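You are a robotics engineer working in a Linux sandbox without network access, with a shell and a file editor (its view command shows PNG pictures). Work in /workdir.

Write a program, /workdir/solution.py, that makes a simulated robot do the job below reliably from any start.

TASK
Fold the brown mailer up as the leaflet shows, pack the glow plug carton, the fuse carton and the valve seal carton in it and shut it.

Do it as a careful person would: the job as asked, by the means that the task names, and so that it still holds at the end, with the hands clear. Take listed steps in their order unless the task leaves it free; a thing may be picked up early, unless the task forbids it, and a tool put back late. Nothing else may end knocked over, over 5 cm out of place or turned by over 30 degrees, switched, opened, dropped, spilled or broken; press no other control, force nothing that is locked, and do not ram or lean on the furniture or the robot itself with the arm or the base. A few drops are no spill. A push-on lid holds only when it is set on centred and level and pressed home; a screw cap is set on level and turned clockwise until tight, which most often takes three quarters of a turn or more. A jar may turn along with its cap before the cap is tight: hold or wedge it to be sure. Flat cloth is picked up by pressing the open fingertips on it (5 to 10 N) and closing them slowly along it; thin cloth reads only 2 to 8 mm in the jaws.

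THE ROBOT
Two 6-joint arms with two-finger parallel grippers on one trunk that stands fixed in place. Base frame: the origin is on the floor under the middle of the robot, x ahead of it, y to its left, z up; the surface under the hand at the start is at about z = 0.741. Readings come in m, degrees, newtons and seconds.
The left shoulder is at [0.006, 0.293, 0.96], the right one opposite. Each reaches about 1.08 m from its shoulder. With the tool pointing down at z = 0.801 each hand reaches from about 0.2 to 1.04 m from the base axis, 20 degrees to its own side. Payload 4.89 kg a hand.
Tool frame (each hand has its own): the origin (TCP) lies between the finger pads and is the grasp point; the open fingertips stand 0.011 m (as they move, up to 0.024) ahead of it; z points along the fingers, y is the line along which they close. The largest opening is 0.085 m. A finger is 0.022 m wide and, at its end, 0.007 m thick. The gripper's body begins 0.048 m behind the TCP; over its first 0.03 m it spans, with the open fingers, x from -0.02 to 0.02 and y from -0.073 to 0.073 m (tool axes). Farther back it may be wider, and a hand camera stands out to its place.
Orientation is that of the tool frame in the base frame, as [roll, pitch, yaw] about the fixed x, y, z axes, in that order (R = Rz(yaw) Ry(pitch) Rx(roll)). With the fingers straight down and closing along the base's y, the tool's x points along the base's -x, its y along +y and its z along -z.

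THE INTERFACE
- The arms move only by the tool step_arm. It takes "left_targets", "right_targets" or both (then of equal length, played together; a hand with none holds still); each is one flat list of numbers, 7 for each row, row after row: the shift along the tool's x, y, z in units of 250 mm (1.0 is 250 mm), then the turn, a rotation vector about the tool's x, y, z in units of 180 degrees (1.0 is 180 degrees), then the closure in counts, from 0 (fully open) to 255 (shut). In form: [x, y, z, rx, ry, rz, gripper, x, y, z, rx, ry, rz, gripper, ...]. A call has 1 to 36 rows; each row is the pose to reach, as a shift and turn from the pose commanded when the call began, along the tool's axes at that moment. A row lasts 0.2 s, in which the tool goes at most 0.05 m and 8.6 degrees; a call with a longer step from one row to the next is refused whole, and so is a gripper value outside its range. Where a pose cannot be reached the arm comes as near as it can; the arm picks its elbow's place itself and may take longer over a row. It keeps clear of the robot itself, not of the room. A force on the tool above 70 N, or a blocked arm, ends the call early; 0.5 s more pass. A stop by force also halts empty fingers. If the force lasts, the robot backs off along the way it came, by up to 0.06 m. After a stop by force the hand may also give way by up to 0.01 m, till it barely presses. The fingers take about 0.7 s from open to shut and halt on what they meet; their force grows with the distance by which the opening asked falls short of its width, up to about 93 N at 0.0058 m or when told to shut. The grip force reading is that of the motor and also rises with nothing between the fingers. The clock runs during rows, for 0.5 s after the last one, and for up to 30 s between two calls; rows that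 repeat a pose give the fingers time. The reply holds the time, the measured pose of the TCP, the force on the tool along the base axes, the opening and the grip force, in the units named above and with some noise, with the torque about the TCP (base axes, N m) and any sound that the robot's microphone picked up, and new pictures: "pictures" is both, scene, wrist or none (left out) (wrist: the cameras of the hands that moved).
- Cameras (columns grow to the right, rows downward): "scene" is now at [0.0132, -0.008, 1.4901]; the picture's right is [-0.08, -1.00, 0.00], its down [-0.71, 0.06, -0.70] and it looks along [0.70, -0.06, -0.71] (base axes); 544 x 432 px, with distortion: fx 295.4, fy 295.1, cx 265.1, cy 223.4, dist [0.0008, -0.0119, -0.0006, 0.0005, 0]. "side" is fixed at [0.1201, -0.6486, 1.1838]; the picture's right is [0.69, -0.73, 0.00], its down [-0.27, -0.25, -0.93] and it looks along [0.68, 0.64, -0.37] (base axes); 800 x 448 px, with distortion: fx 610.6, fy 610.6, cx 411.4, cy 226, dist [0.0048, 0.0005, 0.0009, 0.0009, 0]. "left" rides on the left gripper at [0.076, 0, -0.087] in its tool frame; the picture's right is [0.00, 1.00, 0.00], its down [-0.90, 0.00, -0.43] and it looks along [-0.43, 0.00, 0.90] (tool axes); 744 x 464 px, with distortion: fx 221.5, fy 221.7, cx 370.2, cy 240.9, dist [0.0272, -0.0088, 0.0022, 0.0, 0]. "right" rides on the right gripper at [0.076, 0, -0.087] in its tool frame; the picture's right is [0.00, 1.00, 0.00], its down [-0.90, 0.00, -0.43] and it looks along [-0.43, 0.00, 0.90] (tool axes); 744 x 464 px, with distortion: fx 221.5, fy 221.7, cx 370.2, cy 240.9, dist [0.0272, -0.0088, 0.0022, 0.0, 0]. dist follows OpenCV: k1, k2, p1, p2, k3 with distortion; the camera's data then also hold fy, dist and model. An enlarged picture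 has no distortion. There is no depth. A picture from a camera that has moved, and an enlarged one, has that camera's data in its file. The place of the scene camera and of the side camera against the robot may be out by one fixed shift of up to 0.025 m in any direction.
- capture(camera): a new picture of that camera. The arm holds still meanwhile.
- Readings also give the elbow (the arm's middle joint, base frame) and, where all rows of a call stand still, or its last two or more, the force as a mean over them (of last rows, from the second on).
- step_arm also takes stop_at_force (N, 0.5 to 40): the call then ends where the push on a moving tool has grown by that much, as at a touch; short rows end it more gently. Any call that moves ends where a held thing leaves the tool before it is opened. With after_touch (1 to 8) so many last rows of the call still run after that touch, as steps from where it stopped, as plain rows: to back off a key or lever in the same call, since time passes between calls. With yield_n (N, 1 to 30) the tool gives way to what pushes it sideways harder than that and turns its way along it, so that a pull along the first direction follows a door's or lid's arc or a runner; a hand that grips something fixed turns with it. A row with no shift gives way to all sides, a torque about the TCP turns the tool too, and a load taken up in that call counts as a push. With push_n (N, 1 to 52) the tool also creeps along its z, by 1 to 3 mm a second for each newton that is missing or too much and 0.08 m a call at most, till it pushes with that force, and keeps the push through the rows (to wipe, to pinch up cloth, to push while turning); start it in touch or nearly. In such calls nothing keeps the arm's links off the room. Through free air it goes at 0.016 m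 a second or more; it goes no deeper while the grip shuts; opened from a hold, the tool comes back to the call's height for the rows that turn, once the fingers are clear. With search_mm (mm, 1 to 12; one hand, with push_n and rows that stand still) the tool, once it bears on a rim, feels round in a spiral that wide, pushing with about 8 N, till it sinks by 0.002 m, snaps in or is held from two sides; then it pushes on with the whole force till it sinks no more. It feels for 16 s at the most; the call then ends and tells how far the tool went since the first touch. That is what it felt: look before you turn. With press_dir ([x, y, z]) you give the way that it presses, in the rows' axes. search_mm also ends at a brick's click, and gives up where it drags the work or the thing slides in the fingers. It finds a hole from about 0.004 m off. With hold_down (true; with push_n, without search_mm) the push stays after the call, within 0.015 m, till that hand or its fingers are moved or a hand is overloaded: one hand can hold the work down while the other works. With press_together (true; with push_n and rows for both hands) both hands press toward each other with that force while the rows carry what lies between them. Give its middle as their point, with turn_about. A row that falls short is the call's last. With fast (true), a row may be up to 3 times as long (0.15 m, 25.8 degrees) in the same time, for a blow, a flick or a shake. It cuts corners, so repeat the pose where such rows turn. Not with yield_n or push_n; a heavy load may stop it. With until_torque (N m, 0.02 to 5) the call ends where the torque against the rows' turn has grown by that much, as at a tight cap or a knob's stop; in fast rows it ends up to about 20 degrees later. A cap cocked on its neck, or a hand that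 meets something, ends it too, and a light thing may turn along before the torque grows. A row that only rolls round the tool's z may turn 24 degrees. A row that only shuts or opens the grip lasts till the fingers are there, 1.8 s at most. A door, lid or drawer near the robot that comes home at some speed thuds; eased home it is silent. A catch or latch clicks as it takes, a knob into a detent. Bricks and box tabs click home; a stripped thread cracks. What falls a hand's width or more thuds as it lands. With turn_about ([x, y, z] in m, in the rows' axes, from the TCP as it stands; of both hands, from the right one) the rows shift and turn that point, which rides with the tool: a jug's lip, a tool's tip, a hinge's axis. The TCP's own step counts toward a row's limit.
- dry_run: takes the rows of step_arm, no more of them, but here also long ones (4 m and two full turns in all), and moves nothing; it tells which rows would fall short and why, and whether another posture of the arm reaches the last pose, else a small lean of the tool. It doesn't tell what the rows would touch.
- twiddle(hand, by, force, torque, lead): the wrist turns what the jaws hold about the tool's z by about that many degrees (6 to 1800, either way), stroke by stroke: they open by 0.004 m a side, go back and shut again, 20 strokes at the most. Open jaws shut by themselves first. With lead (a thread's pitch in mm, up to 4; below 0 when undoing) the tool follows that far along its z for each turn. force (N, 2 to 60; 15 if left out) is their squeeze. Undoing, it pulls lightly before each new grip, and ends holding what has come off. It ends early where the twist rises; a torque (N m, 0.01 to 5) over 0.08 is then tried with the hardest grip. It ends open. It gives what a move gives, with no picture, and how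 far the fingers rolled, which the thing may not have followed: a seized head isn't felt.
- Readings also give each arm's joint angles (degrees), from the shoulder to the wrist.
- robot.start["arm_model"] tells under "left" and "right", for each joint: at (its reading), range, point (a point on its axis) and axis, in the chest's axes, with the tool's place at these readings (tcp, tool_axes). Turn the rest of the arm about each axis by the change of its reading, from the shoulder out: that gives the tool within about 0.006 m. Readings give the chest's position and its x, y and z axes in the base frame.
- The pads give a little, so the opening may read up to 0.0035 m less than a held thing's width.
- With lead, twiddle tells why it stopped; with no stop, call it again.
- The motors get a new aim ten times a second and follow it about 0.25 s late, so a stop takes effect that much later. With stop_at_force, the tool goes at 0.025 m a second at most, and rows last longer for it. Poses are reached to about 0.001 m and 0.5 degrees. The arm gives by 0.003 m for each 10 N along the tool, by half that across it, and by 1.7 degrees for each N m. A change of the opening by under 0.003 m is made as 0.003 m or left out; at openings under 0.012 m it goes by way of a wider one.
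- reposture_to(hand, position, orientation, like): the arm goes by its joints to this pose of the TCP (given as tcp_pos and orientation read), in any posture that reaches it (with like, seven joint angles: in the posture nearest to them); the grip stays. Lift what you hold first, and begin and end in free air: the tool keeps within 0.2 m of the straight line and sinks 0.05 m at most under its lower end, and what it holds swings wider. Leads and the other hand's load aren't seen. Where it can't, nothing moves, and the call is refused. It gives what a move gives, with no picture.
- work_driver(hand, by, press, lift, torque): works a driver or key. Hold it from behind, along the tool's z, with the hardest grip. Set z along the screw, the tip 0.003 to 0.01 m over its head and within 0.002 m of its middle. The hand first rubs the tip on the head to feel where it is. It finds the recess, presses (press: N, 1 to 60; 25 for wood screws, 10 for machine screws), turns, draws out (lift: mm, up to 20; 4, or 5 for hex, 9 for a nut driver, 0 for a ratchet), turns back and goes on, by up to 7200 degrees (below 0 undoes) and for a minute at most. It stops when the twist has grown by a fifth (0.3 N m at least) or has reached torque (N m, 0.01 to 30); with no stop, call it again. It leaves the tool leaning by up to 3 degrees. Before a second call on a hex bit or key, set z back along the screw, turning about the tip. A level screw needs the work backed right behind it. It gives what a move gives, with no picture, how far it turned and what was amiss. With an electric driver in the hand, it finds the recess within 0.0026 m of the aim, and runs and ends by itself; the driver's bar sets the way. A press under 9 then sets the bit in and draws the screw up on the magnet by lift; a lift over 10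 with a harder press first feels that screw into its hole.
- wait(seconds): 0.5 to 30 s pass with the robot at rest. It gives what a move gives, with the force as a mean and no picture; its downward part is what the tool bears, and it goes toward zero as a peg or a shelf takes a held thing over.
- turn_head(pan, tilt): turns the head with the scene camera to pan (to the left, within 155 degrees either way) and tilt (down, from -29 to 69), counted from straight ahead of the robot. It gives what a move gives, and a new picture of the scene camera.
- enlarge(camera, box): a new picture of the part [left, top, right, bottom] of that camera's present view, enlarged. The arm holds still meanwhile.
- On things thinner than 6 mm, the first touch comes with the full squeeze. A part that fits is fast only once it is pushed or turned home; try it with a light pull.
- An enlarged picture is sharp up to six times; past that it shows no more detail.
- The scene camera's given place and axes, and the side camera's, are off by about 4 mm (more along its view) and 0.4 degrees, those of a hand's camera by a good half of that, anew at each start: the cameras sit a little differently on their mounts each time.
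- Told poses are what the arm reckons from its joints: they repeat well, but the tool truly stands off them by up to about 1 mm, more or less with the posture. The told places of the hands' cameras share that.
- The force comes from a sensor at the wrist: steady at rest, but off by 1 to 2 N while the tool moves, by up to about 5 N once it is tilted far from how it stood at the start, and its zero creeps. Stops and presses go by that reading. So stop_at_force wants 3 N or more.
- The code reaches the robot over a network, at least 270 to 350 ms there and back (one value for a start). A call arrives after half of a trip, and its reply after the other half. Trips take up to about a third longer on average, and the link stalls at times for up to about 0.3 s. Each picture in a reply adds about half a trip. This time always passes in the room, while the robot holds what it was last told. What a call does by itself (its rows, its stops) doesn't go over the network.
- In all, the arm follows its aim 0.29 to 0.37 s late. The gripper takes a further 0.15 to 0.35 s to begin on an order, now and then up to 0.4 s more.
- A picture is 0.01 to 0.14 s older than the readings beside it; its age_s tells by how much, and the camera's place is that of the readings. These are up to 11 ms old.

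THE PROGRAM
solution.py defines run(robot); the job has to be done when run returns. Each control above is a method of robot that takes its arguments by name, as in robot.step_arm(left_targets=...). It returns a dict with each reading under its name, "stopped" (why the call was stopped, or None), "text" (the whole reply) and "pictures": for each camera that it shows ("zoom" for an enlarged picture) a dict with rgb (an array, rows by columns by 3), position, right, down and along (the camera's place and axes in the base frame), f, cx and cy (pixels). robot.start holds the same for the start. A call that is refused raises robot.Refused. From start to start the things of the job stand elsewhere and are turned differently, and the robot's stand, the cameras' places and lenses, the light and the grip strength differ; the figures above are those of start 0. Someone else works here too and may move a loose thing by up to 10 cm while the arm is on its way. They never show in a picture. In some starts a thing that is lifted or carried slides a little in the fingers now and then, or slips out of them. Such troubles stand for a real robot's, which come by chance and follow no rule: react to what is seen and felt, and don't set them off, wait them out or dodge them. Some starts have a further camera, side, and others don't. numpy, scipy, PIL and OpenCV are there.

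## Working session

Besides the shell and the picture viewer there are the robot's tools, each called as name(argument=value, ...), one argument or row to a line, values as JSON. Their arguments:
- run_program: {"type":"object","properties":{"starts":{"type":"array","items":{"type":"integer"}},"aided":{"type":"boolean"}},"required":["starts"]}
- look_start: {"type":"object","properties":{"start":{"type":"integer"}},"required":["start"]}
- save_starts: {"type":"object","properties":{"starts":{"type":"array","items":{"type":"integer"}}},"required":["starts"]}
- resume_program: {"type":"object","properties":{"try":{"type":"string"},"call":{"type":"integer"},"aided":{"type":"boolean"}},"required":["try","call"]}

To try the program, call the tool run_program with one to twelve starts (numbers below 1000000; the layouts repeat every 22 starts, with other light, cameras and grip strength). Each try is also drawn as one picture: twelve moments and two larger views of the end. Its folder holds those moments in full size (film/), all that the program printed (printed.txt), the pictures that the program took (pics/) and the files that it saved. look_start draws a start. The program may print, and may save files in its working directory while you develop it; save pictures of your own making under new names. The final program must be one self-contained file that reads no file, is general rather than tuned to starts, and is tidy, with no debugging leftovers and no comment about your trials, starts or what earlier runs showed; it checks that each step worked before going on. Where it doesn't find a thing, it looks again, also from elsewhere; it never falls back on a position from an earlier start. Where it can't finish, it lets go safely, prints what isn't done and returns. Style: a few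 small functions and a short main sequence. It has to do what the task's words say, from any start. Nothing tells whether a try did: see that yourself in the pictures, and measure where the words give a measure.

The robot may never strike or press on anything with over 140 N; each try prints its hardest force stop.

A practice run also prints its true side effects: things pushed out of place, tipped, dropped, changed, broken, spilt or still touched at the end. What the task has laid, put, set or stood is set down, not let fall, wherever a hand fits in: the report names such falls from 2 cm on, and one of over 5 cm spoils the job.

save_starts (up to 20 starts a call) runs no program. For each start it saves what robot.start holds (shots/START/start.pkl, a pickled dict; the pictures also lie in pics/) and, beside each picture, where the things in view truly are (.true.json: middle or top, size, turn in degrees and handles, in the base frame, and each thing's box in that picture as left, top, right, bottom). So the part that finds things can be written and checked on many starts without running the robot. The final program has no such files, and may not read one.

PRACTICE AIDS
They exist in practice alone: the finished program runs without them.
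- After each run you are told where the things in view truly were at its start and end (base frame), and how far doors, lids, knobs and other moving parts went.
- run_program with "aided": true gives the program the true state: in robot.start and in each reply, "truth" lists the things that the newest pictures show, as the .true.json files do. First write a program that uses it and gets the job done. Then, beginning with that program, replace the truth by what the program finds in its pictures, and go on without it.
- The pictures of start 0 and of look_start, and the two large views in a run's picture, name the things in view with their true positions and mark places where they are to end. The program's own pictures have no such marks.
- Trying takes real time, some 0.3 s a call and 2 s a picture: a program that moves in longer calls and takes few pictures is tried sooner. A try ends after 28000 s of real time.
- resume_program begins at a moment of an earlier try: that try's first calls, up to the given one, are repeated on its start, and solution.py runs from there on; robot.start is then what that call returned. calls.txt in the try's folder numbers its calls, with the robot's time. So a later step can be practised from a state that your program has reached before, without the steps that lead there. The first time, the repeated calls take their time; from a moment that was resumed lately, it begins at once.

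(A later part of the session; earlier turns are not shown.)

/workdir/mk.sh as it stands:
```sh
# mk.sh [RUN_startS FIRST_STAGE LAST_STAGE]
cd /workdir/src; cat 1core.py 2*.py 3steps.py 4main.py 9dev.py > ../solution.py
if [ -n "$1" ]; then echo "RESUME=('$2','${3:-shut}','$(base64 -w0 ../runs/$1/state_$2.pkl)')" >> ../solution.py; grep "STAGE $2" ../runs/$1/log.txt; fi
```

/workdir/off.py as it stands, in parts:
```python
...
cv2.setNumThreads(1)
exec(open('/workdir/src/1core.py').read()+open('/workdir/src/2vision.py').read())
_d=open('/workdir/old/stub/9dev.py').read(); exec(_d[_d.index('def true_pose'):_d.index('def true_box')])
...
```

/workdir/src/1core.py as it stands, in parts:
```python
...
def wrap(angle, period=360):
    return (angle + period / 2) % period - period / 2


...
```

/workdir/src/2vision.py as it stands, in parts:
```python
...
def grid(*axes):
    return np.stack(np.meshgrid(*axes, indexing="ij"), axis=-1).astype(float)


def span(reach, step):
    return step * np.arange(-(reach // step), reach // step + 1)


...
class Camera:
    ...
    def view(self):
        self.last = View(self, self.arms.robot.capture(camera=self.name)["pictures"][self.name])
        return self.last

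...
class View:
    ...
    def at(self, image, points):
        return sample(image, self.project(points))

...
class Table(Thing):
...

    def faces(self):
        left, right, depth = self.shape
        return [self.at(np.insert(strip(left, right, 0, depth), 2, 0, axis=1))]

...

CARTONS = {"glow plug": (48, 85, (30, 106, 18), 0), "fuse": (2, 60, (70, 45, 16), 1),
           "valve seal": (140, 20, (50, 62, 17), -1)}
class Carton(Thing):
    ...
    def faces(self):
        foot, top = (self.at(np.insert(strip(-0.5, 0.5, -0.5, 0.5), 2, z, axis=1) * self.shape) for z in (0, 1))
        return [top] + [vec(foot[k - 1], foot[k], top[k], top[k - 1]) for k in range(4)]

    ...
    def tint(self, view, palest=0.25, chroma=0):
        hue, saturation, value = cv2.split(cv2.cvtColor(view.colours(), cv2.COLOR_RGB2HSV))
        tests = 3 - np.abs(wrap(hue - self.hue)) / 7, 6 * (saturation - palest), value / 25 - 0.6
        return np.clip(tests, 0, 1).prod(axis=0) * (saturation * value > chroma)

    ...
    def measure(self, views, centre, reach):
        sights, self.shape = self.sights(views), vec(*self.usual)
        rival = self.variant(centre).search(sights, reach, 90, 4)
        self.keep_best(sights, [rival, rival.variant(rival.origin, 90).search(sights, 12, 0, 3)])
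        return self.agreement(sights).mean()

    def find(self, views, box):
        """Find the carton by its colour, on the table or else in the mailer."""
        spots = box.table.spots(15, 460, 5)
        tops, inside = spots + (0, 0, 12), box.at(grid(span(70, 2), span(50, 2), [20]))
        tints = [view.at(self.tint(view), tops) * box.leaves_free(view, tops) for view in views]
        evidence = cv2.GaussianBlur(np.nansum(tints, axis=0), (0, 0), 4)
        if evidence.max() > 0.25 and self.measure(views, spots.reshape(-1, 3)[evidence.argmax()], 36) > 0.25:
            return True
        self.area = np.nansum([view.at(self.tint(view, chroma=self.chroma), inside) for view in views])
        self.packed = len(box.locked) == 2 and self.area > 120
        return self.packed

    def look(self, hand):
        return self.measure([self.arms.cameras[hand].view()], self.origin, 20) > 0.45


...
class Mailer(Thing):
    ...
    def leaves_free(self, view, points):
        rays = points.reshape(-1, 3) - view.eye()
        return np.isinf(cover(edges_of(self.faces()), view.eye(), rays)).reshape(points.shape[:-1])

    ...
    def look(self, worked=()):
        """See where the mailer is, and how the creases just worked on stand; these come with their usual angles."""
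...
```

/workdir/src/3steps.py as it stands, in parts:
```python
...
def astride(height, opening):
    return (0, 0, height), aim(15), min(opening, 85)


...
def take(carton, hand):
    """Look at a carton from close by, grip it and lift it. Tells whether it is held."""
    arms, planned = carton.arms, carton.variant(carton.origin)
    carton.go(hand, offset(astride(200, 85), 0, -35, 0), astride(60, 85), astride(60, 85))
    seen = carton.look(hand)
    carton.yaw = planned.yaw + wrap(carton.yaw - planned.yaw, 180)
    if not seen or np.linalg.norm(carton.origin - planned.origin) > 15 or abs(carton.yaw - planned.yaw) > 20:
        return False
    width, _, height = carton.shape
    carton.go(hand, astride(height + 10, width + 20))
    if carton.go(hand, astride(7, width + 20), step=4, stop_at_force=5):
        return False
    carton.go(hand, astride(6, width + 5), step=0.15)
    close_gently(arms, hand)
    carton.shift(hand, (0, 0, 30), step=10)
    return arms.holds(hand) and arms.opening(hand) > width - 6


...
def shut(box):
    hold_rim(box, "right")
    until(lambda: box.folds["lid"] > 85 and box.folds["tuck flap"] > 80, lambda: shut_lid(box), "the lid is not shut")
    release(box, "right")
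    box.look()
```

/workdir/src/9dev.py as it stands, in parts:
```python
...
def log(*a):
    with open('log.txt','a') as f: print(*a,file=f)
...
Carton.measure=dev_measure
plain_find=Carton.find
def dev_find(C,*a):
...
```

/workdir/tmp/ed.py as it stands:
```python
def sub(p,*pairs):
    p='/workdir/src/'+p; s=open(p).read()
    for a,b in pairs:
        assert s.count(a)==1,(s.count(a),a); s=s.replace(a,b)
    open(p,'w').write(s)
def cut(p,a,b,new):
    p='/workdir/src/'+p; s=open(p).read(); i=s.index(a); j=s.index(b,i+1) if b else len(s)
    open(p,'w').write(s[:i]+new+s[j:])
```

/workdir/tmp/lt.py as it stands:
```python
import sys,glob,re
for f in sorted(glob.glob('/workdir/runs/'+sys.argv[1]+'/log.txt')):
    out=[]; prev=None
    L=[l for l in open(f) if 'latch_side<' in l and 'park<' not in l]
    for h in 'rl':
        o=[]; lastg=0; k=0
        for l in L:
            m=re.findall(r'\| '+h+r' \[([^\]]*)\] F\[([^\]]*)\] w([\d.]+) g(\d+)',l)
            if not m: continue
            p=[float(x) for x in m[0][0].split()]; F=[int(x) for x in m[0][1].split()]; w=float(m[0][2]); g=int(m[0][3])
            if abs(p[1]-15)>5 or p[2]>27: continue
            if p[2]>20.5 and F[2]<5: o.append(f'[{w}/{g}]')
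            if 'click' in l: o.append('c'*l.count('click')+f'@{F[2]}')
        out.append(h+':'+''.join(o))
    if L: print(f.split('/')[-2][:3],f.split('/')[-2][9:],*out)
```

```bash
cd /workdir && python3 - <<'E'
import sys; sys.path.insert(0,'tmp')
from ed import *
cut('2vision.py','CARTONS = {','    def faces(self):\n        foot','''# name: (hue and its tolerance), (saturation and chroma that tell it from the mailer), usual shape, side in the mailer
CARTONS = {"glow plug": ((48, 21), (0.5, 95), (30, 106, 18), 0),
           "fuse": ((2, 21), (0.25, 40), (70, 45, 16), 1),
           "valve seal": ((130, 45), (0.25, 20), (50, 62, 17), -1)}


class Carton(Thing):
    """A carton; it is gripped across the first of its three sizes."""
    piece, thickness, packed = 8, 0, False

    def __init__(self, table, name):
        super().__init__(table.arms, table.origin, table.yaw)
        self.name, ((self.hue, self.tolerance), self.vivid, self.usual, self.side) = name, CARTONS[name]

''')
sub('2vision.py',('tests = 3 - np.abs(wrap(hue - self.hue)) / 7,','tests = (self.tolerance - np.abs(wrap(hue - self.hue))) / 7,'))
cut('2vision.py','    def find(self, views, box):','    def look(self, hand):','''    def area_in(self, box, views):
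        inside = box.at(grid(span(70, 2), span(50, 2), [20]))
        return np.nansum([view.at(self.tint(view, *self.vivid), inside) for view in views])

    def find(self, views, box):
        """Find the carton by its colour, in the mailer or else on the table."""
        self.packed = len(box.locked) == 2 and self.area_in(box, views) > 90
        if self.packed:
            return True
        spots = box.table.spots(15, 460, 5)
        tops = spots + (0, 0, 12)
        tints = [view.at(self.tint(view), tops) * box.leaves_free(view, tops) for view in views]
        evidence = cv2.GaussianBlur(np.nansum(tints, axis=0), (0, 0), 4)
        return evidence.max() > 0.35 and self.measure(views, spots.reshape(-1, 3)[evidence.argmax()], 36) > 0.25

''')
cut('9dev.py','plain_find=Carton.find','STAGES=','''plain_area=Carton.area_in
def dev_area(C,*a):
    r=plain_area(C,*a)
    if r>5: log('   carton',C.name,'area in box',round(r))
    return r
Carton.area_in=dev_area
''')
sub('3steps.py',('astride(6, width + 5), step=0.15)','astride(6, min(width + 5, 79.5)), step=0.15)'))
E
sh mk.sh; grep -h "LOOK shut_lid" runs/08[23]*/log.txt runs/076*/log.txt | cut -c1-150; grep -h "carton .* q0" runs/083*/log.txt | grep -v "q0.[23]" | awk '{for(i=1;i<=NF;i++) if($i~/^q0/) print $2,$i}' | sort | uniq -c | awk '{printf "%s:%s:%s ",$2,$3,$1}'
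```

```text
478    LOOK shut_lid<shut q0.47 moved [-0.6  0.6] -0.0 err [ 0.4  0.  -0.3] l=95/91 tf=85/88
495    LOOK shut_lid<shut q0.49 moved [-0.6  0.2] 0.2 err [0.3 0.  0.1] l=93/91 tf=84/88
437    LOOK shut_lid<shut q0.45 moved [-0.4  1. ] 0.2 err [-1.4 -0.8  0.3] l=91/91 tf=82/88
474    LOOK shut_lid<shut q0.52 moved [ 0.2 -0.3] 0.1 err [ 0.6 -0.3  0.1] l=104/91 tf=88/88
487    LOOK shut_lid<shut q0.50 moved [-0.5  0.7] -0.0 err [-0.2 -0.5 -0.2] fw=88/90 l=95/92 tf=92/88
499    LOOK shut_lid<shut q0.46 moved [-0.3  0.3] 0.1 err [-0.3 -0.2 -0.1] l=92/91 tf=84/88
642    LOOK shut_lid<shut q0.53 moved [-0.2  1.5] -0.2 err [ 1.  -0.8  0.3] l=93/90 tf=84/89
500    LOOK shut_lid<shut q0.48 moved [-0.6  1.1] -0.2 err [-0.8 -0.1 -0.5] l=93/91 tf=84/88
496    LOOK shut_lid<shut q0.50 moved [-0.2  0.8] -0.2 err [ 1.6 -1.2  0.1] l=92/91 tf=85/88
418    LOOK shut_lid<shut q0.46 moved [-0.9 -0.1] 0.2 err [-0.4  0.2  0. ] l=92/91 tf=84/88
436    LOOK shut_lid<shut q0.46 moved [-0.4  0.2] 0.1 err [ 0.2  1.1 -0. ] l=94/91 tf=84/88
429    LOOK shut_lid<shut q0.48 moved [0.1 0.9] -0.1 err [ 0.5  0.5 -0.1] l=94/91 tf=84/88
420    LOOK shut_lid<shut q0.47 moved [-0.4 -0.2] 0.3 err [0.4 0.7 0. ] l=96/92 tf=88/88
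426    LOOK shut_lid<shut q0.52 moved [-0.1  0.1] 0.1 err [-0.2 -0.2  0.1] l=95/91 tf=84/88
467    LOOK shut_lid<shut q0.53 moved [-0.2  0.2] 0.1 err [-0.2 -0.2  0.4] l=93/91 tf=84/88
443    LOOK shut_lid<shut q0.46 moved [-0.6  0. ] 0.1 err [-0.4 -0.  -0.3] l=95/91 tf=84/88
459    LOOK shut_lid<shut q0.50 moved [0.2 0.1] 0.3 err [-0.9  0.   0.2] l=93/91 tf=100/88
fuse:q0.17:1 fuse:q0.53:10 fuse:q0.54:5 fuse:q0.57:15 fuse:q0.59:2 fuse:q0.60:6 fuse:q0.62:3 fuse:q0.63:4 fuse:q0.64:4 fuse:q0.65:8 fuse:q0.66:2 fuse:q0.67:1 fuse:q0.68:6 fuse:q0.69:13 fuse:q0.70:1 fuse:q0.71:5 fuse:q0.72:2 glow:q0.48:1 glow:q0.55:1 glow:q0.56:1 glow:q0.57:1 glow:q0.58:1 glow:q0.59:3 glow:q0.60:4 glow:q0.61:4 glow:q0.62:1 glow:q0.63:3 glow:q0.64:1 glow:q0.70:3 glow:q0.76:1 glow:q0.77:1 glow:q0.79:1 glow:q0.80:2 glow:q0.82:3 glow:q0.83:1 glow:q0.84:1 valve:q0.03:1 valve:q0.46:5 valve:q0.47:2 valve:q0.49:3 valve:q0.51:3 valve:q0.52:5 valve:q0.53:3 valve:q0.55:8 valve:q0.56:32 valve:q0.57:10 valve:q0.58:1 valve:q0.64:2 valve:q0.65:1 valve:q0.66:2 valve:q0.67:2 valve:q0.68:1 valve:q0.69:2 
```

```bash
cd /workdir && sed -i 's/box.folds\["tuck flap"\] > 80, lambda: shut_lid/box.folds["tuck flap"] > 72, lambda: shut_lid/' src/3steps.py && sh mk.sh && python3 tmp/lt.py '083*'
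```

```text
083 205 r:[9.2/46][10.4/1]cc@8 l:[9.2/22][9.6/4]cc@10
083 206 r:[21.6/27][21.6/27][10.8/28][9.6/2]cc@8 l:[23.2/26][20.8/24][9.6/21][10.0/2]cc@7
083 207 r:[9.7/34][9.7/1]cc@7 l:[9.1/26][9.7/2]cc@8
083 208 r:[9.2/32][9.5/2]cc@11 l:[15.2/0]cc@9
083 211 r:[9.2/34][10.3/1]cc@9 l:cc@10
083 212 r:[9.4/64][9.7/2]cc@5 l:[9.4/62][10.1/1]cc@7
083 214 r:[9.6/4]cc@16 l:[9.2/75][9.6/3]cc@10
083 218 r:[16.3/70][9.1/84][9.6/4]cc@14 l:[14.4/50][9.1/83][9.6/1]cc@11
```

run_program(
  starts=[206,218,219,209,210,213,215,216],
  aided=true,
)

```text
start 206: the program ran to its end; ended at 973 s after 477 calls; force stops 0; side effects: none; picture: runs/084_start206/film.png
truly, at the start (base frame, m): brown mailer middle [0.771, 0.041, 0.739], turned -57.0 degrees; glow plug carton middle [0.874, 0.371, 0.747], turned 159.0 degrees; brown mailer inside top [0.775, 0.043, 0.74], turned -57.0 degrees; fuse carton middle [0.964, -0.242, 0.746], turned 166.0 degrees; valve seal carton middle [0.785, -0.269, 0.746], turned -87.0 degrees; brown mailer left inner wall middle [0.658, 0.216, 0.739], turned to 0.0 degrees (shut 90.0, open 0.0); brown mailer left wall top middle [0.678, 0.184, 0.739], turned to 0.0 degrees (shut 90.0, open 0.0); brown mailer left back ear middle [0.781, 0.191, 0.739], turned to 0.0 degrees (shut 90.0, open 0.0); brown mailer left lid wing middle [0.861, 0.234, 0.739], turned to 0.0 degrees (shut 90.0, open 0.0); brown mailer left outer wall middle [0.699, 0.153, 0.739], turned to -0.0 degrees (shut 90.0, open 0.0); brown mailer right front ear middle [0.762, -0.108, 0.739], turned to -0.0 degrees (shut 90.0, open 0.0); brown mailer left front ear middle [0.631, 0.093, 0.739], turned to -0.0 degrees (shut 90.0, open 0.0); brown mailer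 front wall middle [0.695, -0.008, 0.739], turned to 0.0 degrees (shut 90.0, open 0.0); brown mailer back wall middle [0.848, 0.091, 0.739], turned to -0.0 degrees (shut 90.0, open 0.0); brown mailer lid middle [0.922, 0.14, 0.739], turned to -0.0 degrees (shut 90.0, open 0.0); brown mailer tuck flap middle [0.994, 0.187, 0.739], turned to -0.0 degrees (shut 90.0, open 0.0)
truly, at the end (base frame, m): brown mailer middle [0.739, 0.172, 0.739], turned -90.0 degrees; glow plug carton middle [0.779, 0.188, 0.75], turned 90.0 degrees; fuse carton middle [0.723, 0.139, 0.749], turned 91.0 degrees; valve seal carton middle [0.723, 0.219, 0.749], turned 178.0 degrees; brown mailer left wall top middle [0.739, 0.268, 0.808], turned to 92.2 degrees (shut 90.0, open 0.0); brown mailer right wall top middle [0.739, 0.077, 0.808], turned to 91.0 degrees (shut 90.0, open 0.0); brown mailer left front ear middle [0.707, 0.267, 0.772], turned to 89.5 degrees (shut 90.0, open 0.0); brown mailer left outer wall middle [0.739, 0.271, 0.774], turned to 89.6 degrees (shut 90.0, open 0.0); brown mailer right front ear middle [0.707, 0.077, 0.772], turned to 89.5 degrees (shut 90.0, open 0.0); brown mailer right outer wall middle [0.739, 0.074, 0.774], turned to 89.6 degrees (shut 90.0, open 0.0); brown mailer left inner wall middle [0.739, 0.264, 0.774], turned to 87.2 degrees (shut 90.0, open 0.0); brown mailer left lid wing middle [0.741, 0.256, 0.78], turned to 97.6 degrees (shut 90.0, open 0.0); brown mailer right inner wall middle [0.739, 0.081, 0.774], turned to 88.4 degrees (shut 90.0, open 0.0); brown mailer right lid wing middle [0.741, 0.089, 0.78], turned to 98.4 degrees (shut 90.0, open 0.0); brown mailer left back ear middle [0.77, 0.267, 0.772], turned to 89.5 degrees (shut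 90.0, open 0.0); brown mailer right back ear middle [0.77, 0.077, 0.772], turned to 89.5 degrees (shut 90.0, open 0.0)
truly, parts that move: brown mailer left inner wall turns from 90 (shut) to 0 (open) degrees: 0 at the start, 0 to 108.9 on the way, 87.2 at the end; brown mailer left wall top turns from 90 (shut) to 0 (open) degrees: 0 at the start, 0 to 94.4 on the way, 92.2 at the end; brown mailer left back ear turns from 90 (shut) to 0 (open) degrees: 0 at the start, -21.9 to 151.2 on the way, 89.5 at the end; brown mailer left lid wing turns from 90 (shut) to 0 (open) degrees: 0 at the start, -0.3 to 166.3 on the way, 97.6 at the end; brown mailer left outer wall turns from 90 (shut) to 0 (open) degrees: -0 at the start, -0 to 90.3 on the way, 89.6 at the end; brown mailer right front ear turns from 90 (shut) to 0 (open) degrees: -0 at the start, -0 to 150.4 on the way, 89.5 at the end; brown mailer left front ear turns from 90 (shut) to 0 (open) degrees: -0 at the start, -0 to 149 on the way, 89.5 at the end; brown mailer front wall turns from 90 (shut) to 0 (open) degrees: 0 at the start, -3.4 to 131.7 on the way, 89.5 at the end
shut 477 [1.3 1.4 0.4] l=100

start 218: the program ran to its end; ended at 1047 s after 505 calls; force stops 0; side effects: none; picture: runs/084_start218/film.png
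truly, at the start (base frame, m): brown mailer middle [0.74, -0.03, 0.737], turned -93.0 degrees; glow plug carton middle [0.949, 0.365, 0.745], turned -24.0 degrees; brown mailer inside top [0.744, -0.03, 0.739], turned -93.0 degrees; fuse carton middle [0.952, -0.38, 0.743], turned -20.0 degrees; valve seal carton middle [1.042, -0.184, 0.745], turned 166.0 degrees; brown mailer right inner wall middle [0.729, -0.237, 0.737], turned to 0.0 degrees (shut 90.0, open 0.0); brown mailer left front ear middle [0.658, 0.095, 0.737], turned to -0.0 degrees (shut 90.0, open 0.0); brown mailer right wall top middle [0.731, -0.2, 0.737], turned to 0.0 degrees (shut 90.0, open 0.0); brown mailer right outer wall middle [0.733, -0.162, 0.737], turned to -0.0 degrees (shut 90.0, open 0.0); brown mailer right front ear middle [0.644, -0.145, 0.737], turned to -0.0 degrees (shut 90.0, open 0.0); brown mailer left wall top middle [0.75, 0.141, 0.737], turned to 0.0 degrees (shut 90.0, open 0.0); brown mailer left inner wall middle [0.752, 0.178, 0.737], turned to 0.0 degrees (shut 90.0, open 0.0); brown mailer left outer wall middle [0.748, 0.103, 0.737], turned to -0.0 degrees (shut 90.0, open 0.0); brown mailer front wall middle [0.65, -0.025, 0.737], turned to -0.0 degrees (shut 90.0, open 0.0); brown mailer right back ear middle [0.823, -0.154, 0.737], turned to 0.0 degrees (shut 90.0, open 0.0)
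truly, at the end (base frame, m): brown mailer middle [0.774, 0.159, 0.737], turned -90.0 degrees; glow plug carton middle [0.813, 0.174, 0.748], turned -89.0 degrees; brown mailer inside top [0.778, 0.159, 0.739], turned -90.0 degrees; fuse carton middle [0.758, 0.124, 0.746], turned -90.0 degrees; valve seal carton middle [0.757, 0.204, 0.748], turned -180.0 degrees; brown mailer left wall top middle [0.774, 0.254, 0.806], turned to 92.2 degrees (shut 90.0, open 0.0); brown mailer right wall top middle [0.774, 0.063, 0.806], turned to 89.8 degrees (shut 90.0, open 0.0); brown mailer left front ear middle [0.742, 0.254, 0.771], turned to 89.5 degrees (shut 90.0, open 0.0); brown mailer left outer wall middle [0.774, 0.257, 0.772], turned to 89.6 degrees (shut 90.0, open 0.0); brown mailer right front ear middle [0.743, 0.063, 0.771], turned to 89.5 degrees (shut 90.0, open 0.0); brown mailer right outer wall middle [0.774, 0.06, 0.772], turned to 89.6 degrees (shut 90.0, open 0.0); brown mailer left inner wall middle [0.774, 0.25, 0.772], turned to 87.2 degrees (shut 90.0, open 0.0); brown mailer left lid wing middle [0.775, 0.242, 0.779], turned to 97.2 degrees (shut 90.0, open 0.0); brown mailer right inner wall middle [0.774, 0.067, 0.772], turned to 89.6 degrees (shut 90.0, open 0.0); brown mailer right lid wing middle [0.776, 0.074, 0.779], turned to 96.7 degrees (shut 90.0, open 0.0); brown mailer left back ear middle [0.804, 0.254, 0.77], turned to 89.5 degrees (shut 90.0, open 0.0)
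truly, parts that move: brown mailer right inner wall turns from 90 (shut) to 0 (open) degrees: 0 at the start, 0 to 110.6 on the way, 89.6 at the end; brown mailer left front ear turns from 90 (shut) to 0 (open) degrees: -0 at the start, -0 to 150.6 on the way, 89.5 at the end; brown mailer right wall top turns from 90 (shut) to 0 (open) degrees: 0 at the start, 0 to 93.1 on the way, 89.8 at the end; brown mailer right outer wall turns from 90 (shut) to 0 (open) degrees: -0 at the start, -0 to 90.3 on the way, 89.6 at the end; brown mailer right front ear turns from 90 (shut) to 0 (open) degrees: -0 at the start, -0 to 148.8 on the way, 89.5 at the end; brown mailer left wall top turns from 90 (shut) to 0 (open) degrees: 0 at the start, 0 to 94.2 on the way, 92.2 at the end; brown mailer left inner wall turns from 90 (shut) to 0 (open) degrees: 0 at the start, 0 to 109.7 on the way, 87.2 at the end; brown mailer left outer wall turns from 90 (shut) to 0 (open) degrees: -0 at the start, -0 to 90.3 on the way, 89.6 at the end
shut 505 [1.3 1.7 0.5]

start 219: the program ran to its end; ended at 1088 s after 529 calls; force stops 0; side effects: none; picture: runs/084_start219/film.png
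truly, at the start (base frame, m): brown mailer middle [0.759, -0.09, 0.746], turned -64.0 degrees; glow plug carton middle [0.7, 0.256, 0.754], turned -106.0 degrees; brown mailer inside top [0.762, -0.088, 0.748], turned -64.0 degrees; fuse carton middle [0.729, -0.356, 0.752], turned -170.0 degrees; valve seal carton middle [1.036, -0.225, 0.753], turned -25.0 degrees; brown mailer left inner wall middle [0.668, 0.098, 0.746], turned to 0.0 degrees (shut 90.0, open 0.0); brown mailer left wall top middle [0.684, 0.064, 0.746], turned to 0.0 degrees (shut 90.0, open 0.0); brown mailer left outer wall middle [0.701, 0.03, 0.746], turned to -0.0 degrees (shut 90.0, open 0.0); brown mailer left front ear middle [0.626, -0.021, 0.746], turned to -0.0 degrees (shut 90.0, open 0.0); brown mailer right front ear middle [0.73, -0.237, 0.746], turned to -0.0 degrees (shut 90.0, open 0.0); brown mailer right inner wall middle [0.849, -0.277, 0.746], turned to 0.0 degrees (shut 90.0, open 0.0); brown mailer left back ear middle [0.787, 0.057, 0.746], turned to 0.0 degrees (shut 90.0, open 0.0); brown mailer right wall top middle [0.833, -0.244, 0.746], turned to 0.0 degrees (shut 90.0, open 0.0); brown mailer right outer wall middle [0.816, -0.21, 0.746], turned to -0.0 degrees (shut 90.0, open 0.0); brown mailer front wall middle [0.677, -0.129, 0.746], turned to 0.0 degrees (shut 90.0, open 0.0); brown mailer left lid wing middle [0.872, 0.09, 0.746], turned to 0.0 degrees (shut 90.0, open 0.0)
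truly, at the end (base frame, m): brown mailer middle [0.732, 0.17, 0.746], turned -90.0 degrees; glow plug carton middle [0.768, 0.178, 0.757], turned 90.0 degrees; brown mailer inside top [0.736, 0.17, 0.748], turned -90.0 degrees; fuse carton middle [0.707, 0.135, 0.755], turned -90.0 degrees; valve seal carton middle [0.708, 0.212, 0.756], turned 0.0 degrees; brown mailer left wall top middle [0.731, 0.265, 0.815], turned to 93.6 degrees (shut 90.0, open 0.0); brown mailer right wall top middle [0.732, 0.075, 0.815], turned to 91.9 degrees (shut 90.0, open 0.0); brown mailer left lid wing middle [0.729, 0.253, 0.798], turned to 98.9 degrees (shut 90.0, open 0.0); brown mailer left front ear middle [0.7, 0.265, 0.78], turned to 89.5 degrees (shut 90.0, open 0.0); brown mailer right lid wing middle [0.73, 0.086, 0.798], turned to 97.5 degrees (shut 90.0, open 0.0); brown mailer left outer wall middle [0.731, 0.269, 0.781], turned to 89.6 degrees (shut 90.0, open 0.0); brown mailer right front ear middle [0.701, 0.075, 0.78], turned to 89.5 degrees (shut 90.0, open 0.0); brown mailer right outer wall middle [0.732, 0.071, 0.781], turned to 89.6 degrees (shut 90.0, open 0.0); brown mailer left inner wall middle [0.731, 0.261, 0.781], turned to 85.8 degrees (shut 90.0, open 0.0); brown mailer right inner wall middle [0.732, 0.079, 0.781], turned to 87.5 degrees (shut 90.0, open 0.0); brown mailer left back ear middle [0.762, 0.265, 0.779], turned to 89.5 degrees (shut 90.0, open 0.0)
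truly, parts that move: brown mailer left inner wall turns from 90 (shut) to 0 (open) degrees: 0 at the start, 0 to 108.7 on the way, 85.8 at the end; brown mailer left wall top turns from 90 (shut) to 0 (open) degrees: 0 at the start, 0 to 94.8 on the way, 93.6 at the end; brown mailer left outer wall turns from 90 (shut) to 0 (open) degrees: -0 at the start, -0 to 90.3 on the way, 89.6 at the end; brown mailer left front ear turns from 90 (shut) to 0 (open) degrees: -0 at the start, -0 to 152.5 on the way, 89.5 at the end; brown mailer right front ear turns from 90 (shut) to 0 (open) degrees: -0 at the start, -0 to 151.9 on the way, 89.5 at the end; brown mailer right inner wall turns from 90 (shut) to 0 (open) degrees: 0 at the start, 0 to 109.7 on the way, 87.5 at the end; brown mailer left back ear turns from 90 (shut) to 0 (open) degrees: 0 at the start, -24.1 to 149.8 on the way, 89.5 at the end; brown mailer right wall top turns from 90 (shut) to 0 (open) degrees: 0 at the start, 0 to 94.8 on the way, 91.9 at the end
shut 529 [1.  1.  0.4] tf=84

start 209: the program ran to its end; ended at 1016 s after 482 calls; force stops 0; side effects: none; picture: runs/084_start209/film.png
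truly, at the start (base frame, m): brown mailer middle [0.723, 0.068, 0.749], turned -90.0 degrees; glow plug carton middle [0.931, 0.284, 0.757], turned 4.0 degrees; brown mailer inside top [0.727, 0.068, 0.75], turned -90.0 degrees; fuse carton middle [0.776, -0.338, 0.755], turned -60.0 degrees; valve seal carton middle [0.628, -0.256, 0.756], turned -49.0 degrees; brown mailer left front ear middle [0.634, 0.188, 0.749], turned to -0.0 degrees (shut 90.0, open 0.0); brown mailer left outer wall middle [0.723, 0.201, 0.749], turned to -0.0 degrees (shut 90.0, open 0.0); brown mailer left wall top middle [0.723, 0.239, 0.749], turned to 0.0 degrees (shut 90.0, open 0.0); brown mailer left inner wall middle [0.724, 0.276, 0.749], turned to 0.0 degrees (shut 90.0, open 0.0); brown mailer front wall middle [0.632, 0.068, 0.749], turned to 0.0 degrees (shut 90.0, open 0.0); brown mailer left back ear middle [0.813, 0.188, 0.749], turned to 0.0 degrees (shut 90.0, open 0.0); brown mailer back wall middle [0.814, 0.067, 0.749], turned to -0.0 degrees (shut 90.0, open 0.0); brown mailer right front ear middle [0.632, -0.052, 0.749], turned to -0.0 degrees (shut 90.0, open 0.0); brown mailer left lid wing middle [0.903, 0.18, 0.749], turned to 0.0 degrees (shut 90.0, open 0.0); brown mailer right outer wall middle [0.722, -0.065, 0.749], turned to -0.0 degrees (shut 90.0, open 0.0); brown mailer lid middle [0.903, 0.067, 0.749], turned to -0.0 degrees (shut 90.0, open 0.0)
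truly, at the end (base frame, m): brown mailer middle [0.668, 0.171, 0.749], turned -90.0 degrees; glow plug carton middle [0.708, 0.182, 0.76], turned -90.0 degrees; brown mailer inside top [0.672, 0.171, 0.75], turned -90.0 degrees; fuse carton middle [0.651, 0.132, 0.758], turned -90.0 degrees; valve seal carton middle [0.655, 0.211, 0.759], turned -1.0 degrees; brown mailer left wall top middle [0.668, 0.266, 0.818], turned to 92.5 degrees (shut 90.0, open 0.0); brown mailer right wall top middle [0.669, 0.076, 0.818], turned to 92.2 degrees (shut 90.0, open 0.0); brown mailer left front ear middle [0.636, 0.266, 0.782], turned to 89.5 degrees (shut 90.0, open 0.0); brown mailer left outer wall middle [0.668, 0.269, 0.784], turned to 89.6 degrees (shut 90.0, open 0.0); brown mailer right front ear middle [0.637, 0.076, 0.782], turned to 89.5 degrees (shut 90.0, open 0.0); brown mailer right outer wall middle [0.669, 0.072, 0.784], turned to 89.6 degrees (shut 90.0, open 0.0); brown mailer left inner wall middle [0.668, 0.262, 0.784], turned to 86.9 degrees (shut 90.0, open 0.0); brown mailer left lid wing middle [0.67, 0.254, 0.79], turned to 97.6 degrees (shut 90.0, open 0.0); brown mailer right inner wall middle [0.669, 0.079, 0.784], turned to 87.2 degrees (shut 90.0, open 0.0); brown mailer right lid wing middle [0.67, 0.087, 0.79], turned to 98.1 degrees (shut 90.0, open 0.0); brown mailer left back ear middle [0.699, 0.266, 0.781], turned to 89.5 degrees (shut 90.0, open 0.0)
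truly, parts that move: brown mailer left front ear turns from 90 (shut) to 0 (open) degrees: -0 at the start, -0 to 149.1 on the way, 89.5 at the end; brown mailer left outer wall turns from 90 (shut) to 0 (open) degrees: -0 at the start, -0 to 90.3 on the way, 89.6 at the end; brown mailer left wall top turns from 90 (shut) to 0 (open) degrees: 0 at the start, 0 to 94.8 on the way, 92.5 at the end; brown mailer left inner wall turns from 90 (shut) to 0 (open) degrees: 0 at the start, 0 to 109 on the way, 86.9 at the end; brown mailer front wall turns from 90 (shut) to 0 (open) degrees: 0 at the start, -3.7 to 134 on the way, 89.3 at the end; brown mailer left back ear turns from 90 (shut) to 0 (open) degrees: 0 at the start, -25.2 to 148.1 on the way, 89.5 at the end; brown mailer back wall turns from 90 (shut) to 0 (open) degrees: -0 at the start, -0.6 to 146.1 on the way, 91 at the end; brown mailer right front ear turns from 90 (shut) to 0 (open) degrees: -0 at the start, -0 to 149.9 on the way, 89.5 at the end
shut 482 [2.  4.1 0.6]

start 210: the program ran to its end; ended at 1087 s after 509 calls; force stops 0; side effects: none; picture: runs/084_start210/film.png
truly, at the start (base frame, m): brown mailer middle [0.759, -0.114, 0.737], turned -104.0 degrees; glow plug carton middle [0.75, 0.249, 0.744], turned -100.0 degrees; brown mailer inside top [0.762, -0.115, 0.738], turned -104.0 degrees; fuse carton middle [0.71, -0.464, 0.743], turned 113.0 degrees; valve seal carton middle [0.843, -0.417, 0.744], turned 62.0 degrees; brown mailer left front ear middle [0.701, 0.024, 0.737], turned to -0.0 degrees (shut 90.0, open 0.0); brown mailer left inner wall middle [0.81, 0.087, 0.737], turned to 0.0 degrees (shut 90.0, open 0.0); brown mailer left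 wall top middle [0.801, 0.051, 0.737], turned to 0.0 degrees (shut 90.0, open 0.0); brown mailer left outer wall middle [0.791, 0.014, 0.737], turned to -0.0 degrees (shut 90.0, open 0.0); brown mailer right inner wall middle [0.707, -0.316, 0.737], turned to 0.0 degrees (shut 90.0, open 0.0); brown mailer right front ear middle [0.642, -0.209, 0.737], turned to -0.0 degrees (shut 90.0, open 0.0); brown mailer right wall top middle [0.716, -0.28, 0.737], turned to 0.0 degrees (shut 90.0, open 0.0); brown mailer front wall middle [0.671, -0.092, 0.737], turned to 0.0 degrees (shut 90.0, open 0.0); brown mailer right outer wall middle [0.726, -0.243, 0.737], turned to -0.0 degrees (shut 90.0, open 0.0); brown mailer left back ear middle [0.875, -0.02, 0.737], turned to 0.0 degrees (shut 90.0, open 0.0); brown mailer right back ear middle [0.816, -0.253, 0.737], turned to 0.0 degrees (shut 90.0, open 0.0)
truly, at the end (base frame, m): brown mailer middle [0.684, 0.162, 0.737], turned -92.0 degrees; glow plug carton middle [0.723, 0.176, 0.747], turned -92.0 degrees; brown mailer inside top [0.688, 0.162, 0.738], turned -92.0 degrees; fuse carton middle [0.667, 0.127, 0.746], turned 87.0 degrees; valve seal carton middle [0.673, 0.21, 0.747], turned -3.0 degrees; brown mailer left wall top middle [0.688, 0.257, 0.806], turned to 92.6 degrees (shut 90.0, open 0.0); brown mailer right wall top middle [0.681, 0.067, 0.806], turned to 93.9 degrees (shut 90.0, open 0.0); brown mailer left front ear middle [0.657, 0.258, 0.77], turned to 89.5 degrees (shut 90.0, open 0.0); brown mailer left outer wall middle [0.688, 0.26, 0.772], turned to 89.6 degrees (shut 90.0, open 0.0); brown mailer right outer wall middle [0.68, 0.063, 0.772], turned to 89.6 degrees (shut 90.0, open 0.0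); brown mailer right front ear middle [0.649, 0.068, 0.77], turned to 89.5 degrees (shut 90.0, open 0.0); brown mailer left inner wall middle [0.688, 0.253, 0.772], turned to 86.8 degrees (shut 90.0, open 0.0); brown mailer left lid wing middle [0.69, 0.244, 0.779], turned to 99.2 degrees (shut 90.0, open 0.0); brown mailer right inner wall middle [0.681, 0.07, 0.772], turned to 85.5 degrees (shut 90.0, open 0.0); brown mailer right lid wing middle [0.683, 0.078, 0.779], turned to 98.1 degrees (shut 90.0, open 0.0); brown mailer right back ear middle [0.712, 0.065, 0.77], turned to 89.5 degrees (shut 90.0, open 0.0)
truly, parts that move: brown mailer left front ear turns from 90 (shut) to 0 (open) degrees: -0 at the start, -0 to 150.5 on the way, 89.5 at the end; brown mailer left inner wall turns from 90 (shut) to 0 (open) degrees: 0 at the start, 0 to 110.3 on the way, 86.8 at the end; brown mailer left wall top turns from 90 (shut) to 0 (open) degrees: 0 at the start, 0 to 94.9 on the way, 92.6 at the end; brown mailer left outer wall turns from 90 (shut) to 0 (open) degrees: -0 at the start, -0 to 90.3 on the way, 89.6 at the end; brown mailer right inner wall turns from 90 (shut) to 0 (open) degrees: 0 at the start, 0 to 110.5 on the way, 85.5 at the end; brown mailer right front ear turns from 90 (shut) to 0 (open) degrees: -0 at the start, -0 to 150.8 on the way, 89.5 at the end; brown mailer right wall top turns from 90 (shut) to 0 (open) degrees: 0 at the start, 0 to 94.4 on the way, 93.9 at the end; brown mailer front wall turns from 90 (shut) to 0 (open) degrees: 0 at the start, -3.9 to 132.4 on the way, 89.9 at the end
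shut 509 [2.4 3.3 0.4]

start 213: the program ran to its end; ended at 927 s after 446 calls; force stops 0; side effects: none; picture: runs/084_start213/film.png
truly, at the start (base frame, m): brown mailer middle [0.763, -0.167, 0.744], turned -86.0 degrees; glow plug carton middle [0.783, 0.22, 0.752], turned 109.0 degrees; brown mailer inside top [0.767, -0.166, 0.746], turned -86.0 degrees; fuse carton middle [0.9, -0.389, 0.751], turned 21.0 degrees; valve seal carton middle [0.72, -0.479, 0.752], turned -54.0 degrees; brown mailer right front ear middle [0.681, -0.292, 0.744], turned to -0.0 degrees (shut 90.0, open 0.0); brown mailer right inner wall middle [0.776, -0.374, 0.744], turned to 0.0 degrees (shut 90.0, open 0.0); brown mailer left front ear middle [0.666, -0.052, 0.744], turned to -0.0 degrees (shut 90.0, open 0.0); brown mailer right wall top middle [0.774, -0.337, 0.744], turned to 0.0 degrees (shut 90.0, open 0.0); brown mailer left inner wall middle [0.75, 0.041, 0.744], turned to 0.0 degrees (shut 90.0, open 0.0); brown mailer right outer wall middle [0.772, -0.299, 0.744], turned to -0.0 degrees (shut 90.0, open 0.0); brown mailer left wall top middle [0.752, 0.004, 0.744], turned to 0.0 degrees (shut 90.0, open 0.0); brown mailer left outer wall middle [0.755, -0.034, 0.744], turned to -0.0 degrees (shut 90.0, open 0.0); brown mailer front wall middle [0.673, -0.172, 0.744], turned to 0.0 degrees (shut 90.0, open 0.0); brown mailer right back ear middle [0.86, -0.281, 0.744], turned to 0.0 degrees (shut 90.0, open 0.0); brown mailer left back ear middle [0.845, -0.041, 0.744], turned to 0.0 degrees (shut 90.0, open 0.0)
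truly, at the end (base frame, m): brown mailer middle [0.714, 0.165, 0.744], turned -90.0 degrees; glow plug carton middle [0.754, 0.178, 0.755], turned 90.0 degrees; brown mailer inside top [0.718, 0.165, 0.746], turned -90.0 degrees; fuse carton middle [0.697, 0.126, 0.754], turned 90.0 degrees; valve seal carton middle [0.699, 0.208, 0.755], turned 0.0 degrees; brown mailer left wall top middle [0.714, 0.261, 0.813], turned to 92.6 degrees (shut 90.0, open 0.0); brown mailer right wall top middle [0.714, 0.07, 0.813], turned to 91.3 degrees (shut 90.0, open 0.0); brown mailer left front ear middle [0.683, 0.261, 0.778], turned to 89.5 degrees (shut 90.0, open 0.0); brown mailer left outer wall middle [0.714, 0.264, 0.779], turned to 89.6 degrees (shut 90.0, open 0.0); brown mailer right front ear middle [0.682, 0.07, 0.778], turned to 89.5 degrees (shut 90.0, open 0.0); brown mailer right outer wall middle [0.714, 0.067, 0.779], turned to 89.6 degrees (shut 90.0, open 0.0); brown mailer left inner wall middle [0.714, 0.257, 0.779], turned to 86.8 degrees (shut 90.0, open 0.0); brown mailer left lid wing middle [0.716, 0.249, 0.786], turned to 98.1 degrees (shut 90.0, open 0.0); brown mailer right inner wall middle [0.714, 0.074, 0.779], turned to 88.1 degrees (shut 90.0, open 0.0); brown mailer right lid wing middle [0.715, 0.082, 0.786], turned to 98.1 degrees (shut 90.0, open 0.0); brown mailer left back ear middle [0.745, 0.26, 0.777], turned to 89.5 degrees (shut 90.0, open 0.0)
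truly, parts that move: brown mailer right front ear turns from 90 (shut) to 0 (open) degrees: -0 at the start, -0 to 148.9 on the way, 89.5 at the end; brown mailer right inner wall turns from 90 (shut) to 0 (open) degrees: 0 at the start, 0 to 109.7 on the way, 88.1 at the end; brown mailer left front ear turns from 90 (shut) to 0 (open) degrees: -0 at the start, -0 to 148.9 on the way, 89.5 at the end; brown mailer right wall top turns from 90 (shut) to 0 (open) degrees: 0 at the start, 0 to 94.7 on the way, 91.3 at the end; brown mailer left inner wall turns from 90 (shut) to 0 (open) degrees: 0 at the start, 0 to 108.7 on the way, 86.8 at the end; brown mailer right outer wall turns from 90 (shut) to 0 (open) degrees: -0 at the start, -0 to 90.3 on the way, 89.6 at the end; brown mailer left wall top turns from 90 (shut) to 0 (open) degrees: 0 at the start, 0 to 94.8 on the way, 92.6 at the end; brown mailer left outer wall turns from 90 (shut) to 0 (open) degrees: -0 at the start, -0 to 90.2 on the way, 89.6 at the end
shut 446 [1.2 1.1 0.6] l=100

start 215: the program ran to its end; ended at 982 s after 477 calls; force stops 0; side effects: none; picture: runs/084_start215/film.png
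truly, at the start (base frame, m): brown mailer middle [0.74, -0.241, 0.75], turned -109.0 degrees; glow plug carton middle [0.772, 0.214, 0.757], turned 146.0 degrees; brown mailer inside top [0.744, -0.242, 0.751], turned -109.0 degrees; fuse carton middle [0.642, -0.569, 0.757], turned -132.0 degrees; valve seal carton middle [0.81, -0.537, 0.756], turned 123.0 degrees; brown mailer left front ear middle [0.694, -0.098, 0.75], turned to -0.0 degrees (shut 90.0, open 0.0); brown mailer right front ear middle [0.616, -0.325, 0.75], turned to -0.0 degrees (shut 90.0, open 0.0); brown mailer right inner wall middle [0.672, -0.437, 0.75], turned to 0.0 degrees (shut 90.0, open 0.0); brown mailer left inner wall middle [0.807, -0.044, 0.75], turned to 0.0 degrees (shut 90.0, open 0.0); brown mailer left wall top middle [0.795, -0.079, 0.75], turned to 0.0 degrees (shut 90.0, open 0.0); brown mailer front wall middle [0.654, -0.211, 0.75], turned to 0.0 degrees (shut 90.0, open 0.0); brown mailer left outer wall middle [0.783, -0.115, 0.75], turned to -0.0 degrees (shut 90.0, open 0.0); brown mailer right wall top middle [0.684, -0.402, 0.75], turned to 0.0 degrees (shut 90.0, open 0.0); brown mailer right outer wall middle [0.697, -0.366, 0.75], turned to -0.0 degrees (shut 90.0, open 0.0)
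truly, at the end (base frame, m): brown mailer middle [0.697, 0.164, 0.75], turned -90.0 degrees; glow plug carton middle [0.736, 0.172, 0.76], turned 90.0 degrees; brown mailer inside top [0.701, 0.164, 0.751], turned -90.0 degrees; fuse carton middle [0.683, 0.126, 0.76], turned -90.0 degrees; valve seal carton middle [0.681, 0.207, 0.759], turned 179.0 degrees; brown mailer left wall top middle [0.697, 0.259, 0.819], turned to 92.6 degrees (shut 90.0, open 0.0); brown mailer right wall top middle [0.697, 0.069, 0.819], turned to 90.2 degrees (shut 90.0, open 0.0); brown mailer left front ear middle [0.665, 0.259, 0.783], turned to 89.5 degrees (shut 90.0, open 0.0); brown mailer left outer wall middle [0.697, 0.262, 0.785], turned to 89.6 degrees (shut 90.0, open 0.0); brown mailer right front ear middle [0.665, 0.069, 0.783], turned to 89.5 degrees (shut 90.0, open 0.0); brown mailer right outer wall middle [0.697, 0.065, 0.785], turned to 89.6 degrees (shut 90.0, open 0.0); brown mailer left inner wall middle [0.697, 0.255, 0.785], turned to 86.8 degrees (shut 90.0, open 0.0); brown mailer left lid wing middle [0.699, 0.247, 0.791], turned to 98.1 degrees (shut 90.0, open 0.0); brown mailer right inner wall middle [0.697, 0.073, 0.785], turned to 89.2 degrees (shut 90.0, open 0.0); brown mailer right lid wing middle [0.699, 0.08, 0.791], turned to 97.5 degrees (shut 90.0, open 0.0); brown mailer left back ear middle [0.728, 0.259, 0.783], turned to 89.5 degrees (shut 90.0, open 0.0)
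truly, parts that move: brown mailer left front ear turns from 90 (shut) to 0 (open) degrees: -0 at the start, -0 to 153.5 on the way, 89.5 at the end; brown mailer right front ear turns from 90 (shut) to 0 (open) degrees: -0 at the start, -0 to 153.3 on the way, 89.5 at the end; brown mailer right inner wall turns from 90 (shut) to 0 (open) degrees: 0 at the start, 0 to 110.3 on the way, 89.2 at the end; brown mailer left inner wall turns from 90 (shut) to 0 (open) degrees: 0 at the start, 0 to 109.3 on the way, 86.8 at the end; brown mailer left wall top turns from 90 (shut) to 0 (open) degrees: 0 at the start, 0 to 94.8 on the way, 92.6 at the end; brown mailer front wall turns from 90 (shut) to 0 (open) degrees: 0 at the start, -3.8 to 131.9 on the way, 89.5 at the end; brown mailer left outer wall turns from 90 (shut) to 0 (open) degrees: -0 at the start, -0 to 90.3 on the way, 89.6 at the end; brown mailer right wall top turns from 90 (shut) to 0 (open) degrees: 0 at the start, 0 to 93.7 on the way, 90.2 at the end
shut 477 [1.3 1.6 0.5] tf=83

start 216: the program ran to its end; ended at 1015 s after 487 calls; force stops 0; side effects: none; picture: runs/084_start216/film.png
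truly, at the start (base frame, m): brown mailer middle [0.732, -0.018, 0.734], turned -78.0 degrees; glow plug carton middle [0.792, 0.327, 0.741], turned 47.0 degrees; brown mailer inside top [0.736, -0.017, 0.735], turned -78.0 degrees; fuse carton middle [0.952, -0.18, 0.74], turned -32.0 degrees; valve seal carton middle [0.854, -0.315, 0.741], turned 163.0 degrees; brown mailer left inner wall middle [0.687, 0.185, 0.734], turned to 0.0 degrees (shut 90.0, open 0.0); brown mailer left wall top middle [0.695, 0.149, 0.734], turned to 0.0 degrees (shut 90.0, open 0.0); brown mailer right front ear middle [0.67, -0.154, 0.734], turned to -0.0 degrees (shut 90.0, open 0.0); brown mailer left front ear middle [0.619, 0.08, 0.734], turned to -0.0 degrees (shut 90.0, open 0.0); brown mailer left outer wall middle [0.704, 0.112, 0.734], turned to -0.0 degrees (shut 90.0, open 0.0); brown mailer front wall middle [0.643, -0.037, 0.734], turned to 0.0 degrees (shut 90.0, open 0.0); brown mailer right wall top middle [0.769, -0.185, 0.734], turned to 0.0 degrees (shut 90.0, open 0.0); brown mailer right inner wall middle [0.777, -0.221, 0.734], turned to 0.0 degrees (shut 90.0, open 0.0); brown mailer right outer wall middle [0.761, -0.148, 0.734], turned to -0.0 degrees (shut 90.0, open 0.0); brown mailer left back ear middle [0.794, 0.119, 0.734], turned to 0.0 degrees (shut 90.0, open 0.0); brown mailer right back ear middle [0.845, -0.116, 0.734], turned to 0.0 degrees (shut 90.0, open 0.0)
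truly, at the end (base frame, m): brown mailer middle [0.69, 0.164, 0.734], turned -90.0 degrees; glow plug carton middle [0.729, 0.174, 0.744], turned -90.0 degrees; brown mailer inside top [0.694, 0.164, 0.735], turned -90.0 degrees; fuse carton middle [0.677, 0.127, 0.743], turned -90.0 degrees; valve seal carton middle [0.674, 0.208, 0.744], turned -180.0 degrees; brown mailer left wall top middle [0.69, 0.259, 0.803], turned to 92.7 degrees (shut 90.0, open 0.0); brown mailer right wall top middle [0.691, 0.068, 0.803], turned to 90.4 degrees (shut 90.0, open 0.0); brown mailer left front ear middle [0.658, 0.259, 0.767], turned to 89.5 degrees (shut 90.0, open 0.0); brown mailer left outer wall middle [0.69, 0.262, 0.769], turned to 89.6 degrees (shut 90.0, open 0.0); brown mailer right front ear middle [0.659, 0.068, 0.767], turned to 89.5 degrees (shut 90.0, open 0.0); brown mailer right outer wall middle [0.691, 0.065, 0.769], turned to 89.6 degrees (shut 90.0, open 0.0); brown mailer left inner wall middle [0.69, 0.255, 0.769], turned to 86.7 degrees (shut 90.0, open 0.0); brown mailer left lid wing middle [0.692, 0.247, 0.775], turned to 98.8 degrees (shut 90.0, open 0.0); brown mailer right inner wall middle [0.691, 0.072, 0.769], turned to 89.0 degrees (shut 90.0, open 0.0); brown mailer right lid wing middle [0.693, 0.08, 0.775], turned to 98.2 degrees (shut 90.0, open 0.0); brown mailer left back ear middle [0.721, 0.259, 0.767], turned to 89.5 degrees (shut 90.0, open 0.0)
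truly, parts that move: brown mailer left inner wall turns from 90 (shut) to 0 (open) degrees: 0 at the start, 0 to 109 on the way, 86.7 at the end; brown mailer left wall top turns from 90 (shut) to 0 (open) degrees: 0 at the start, 0 to 94.8 on the way, 92.7 at the end; brown mailer right front ear turns from 90 (shut) to 0 (open) degrees: -0 at the start, -0 to 150 on the way, 89.5 at the end; brown mailer left front ear turns from 90 (shut) to 0 (open) degrees: -0 at the start, -0 to 151.5 on the way, 89.5 at the end; brown mailer left outer wall turns from 90 (shut) to 0 (open) degrees: -0 at the start, -0 to 90.3 on the way, 89.6 at the end; brown mailer front wall turns from 90 (shut) to 0 (open) degrees: 0 at the start, -4 to 131.5 on the way, 89.4 at the end; brown mailer right wall top turns from 90 (shut) to 0 (open) degrees: 0 at the start, 0 to 94 on the way, 90.4 at the end; brown mailer right inner wall turns from 90 (shut) to 0 (open) degrees: 0 at the start, 0 to 110.3 on the way, 89 at the end
shut 487 [1.2 1.3 0.6]
```

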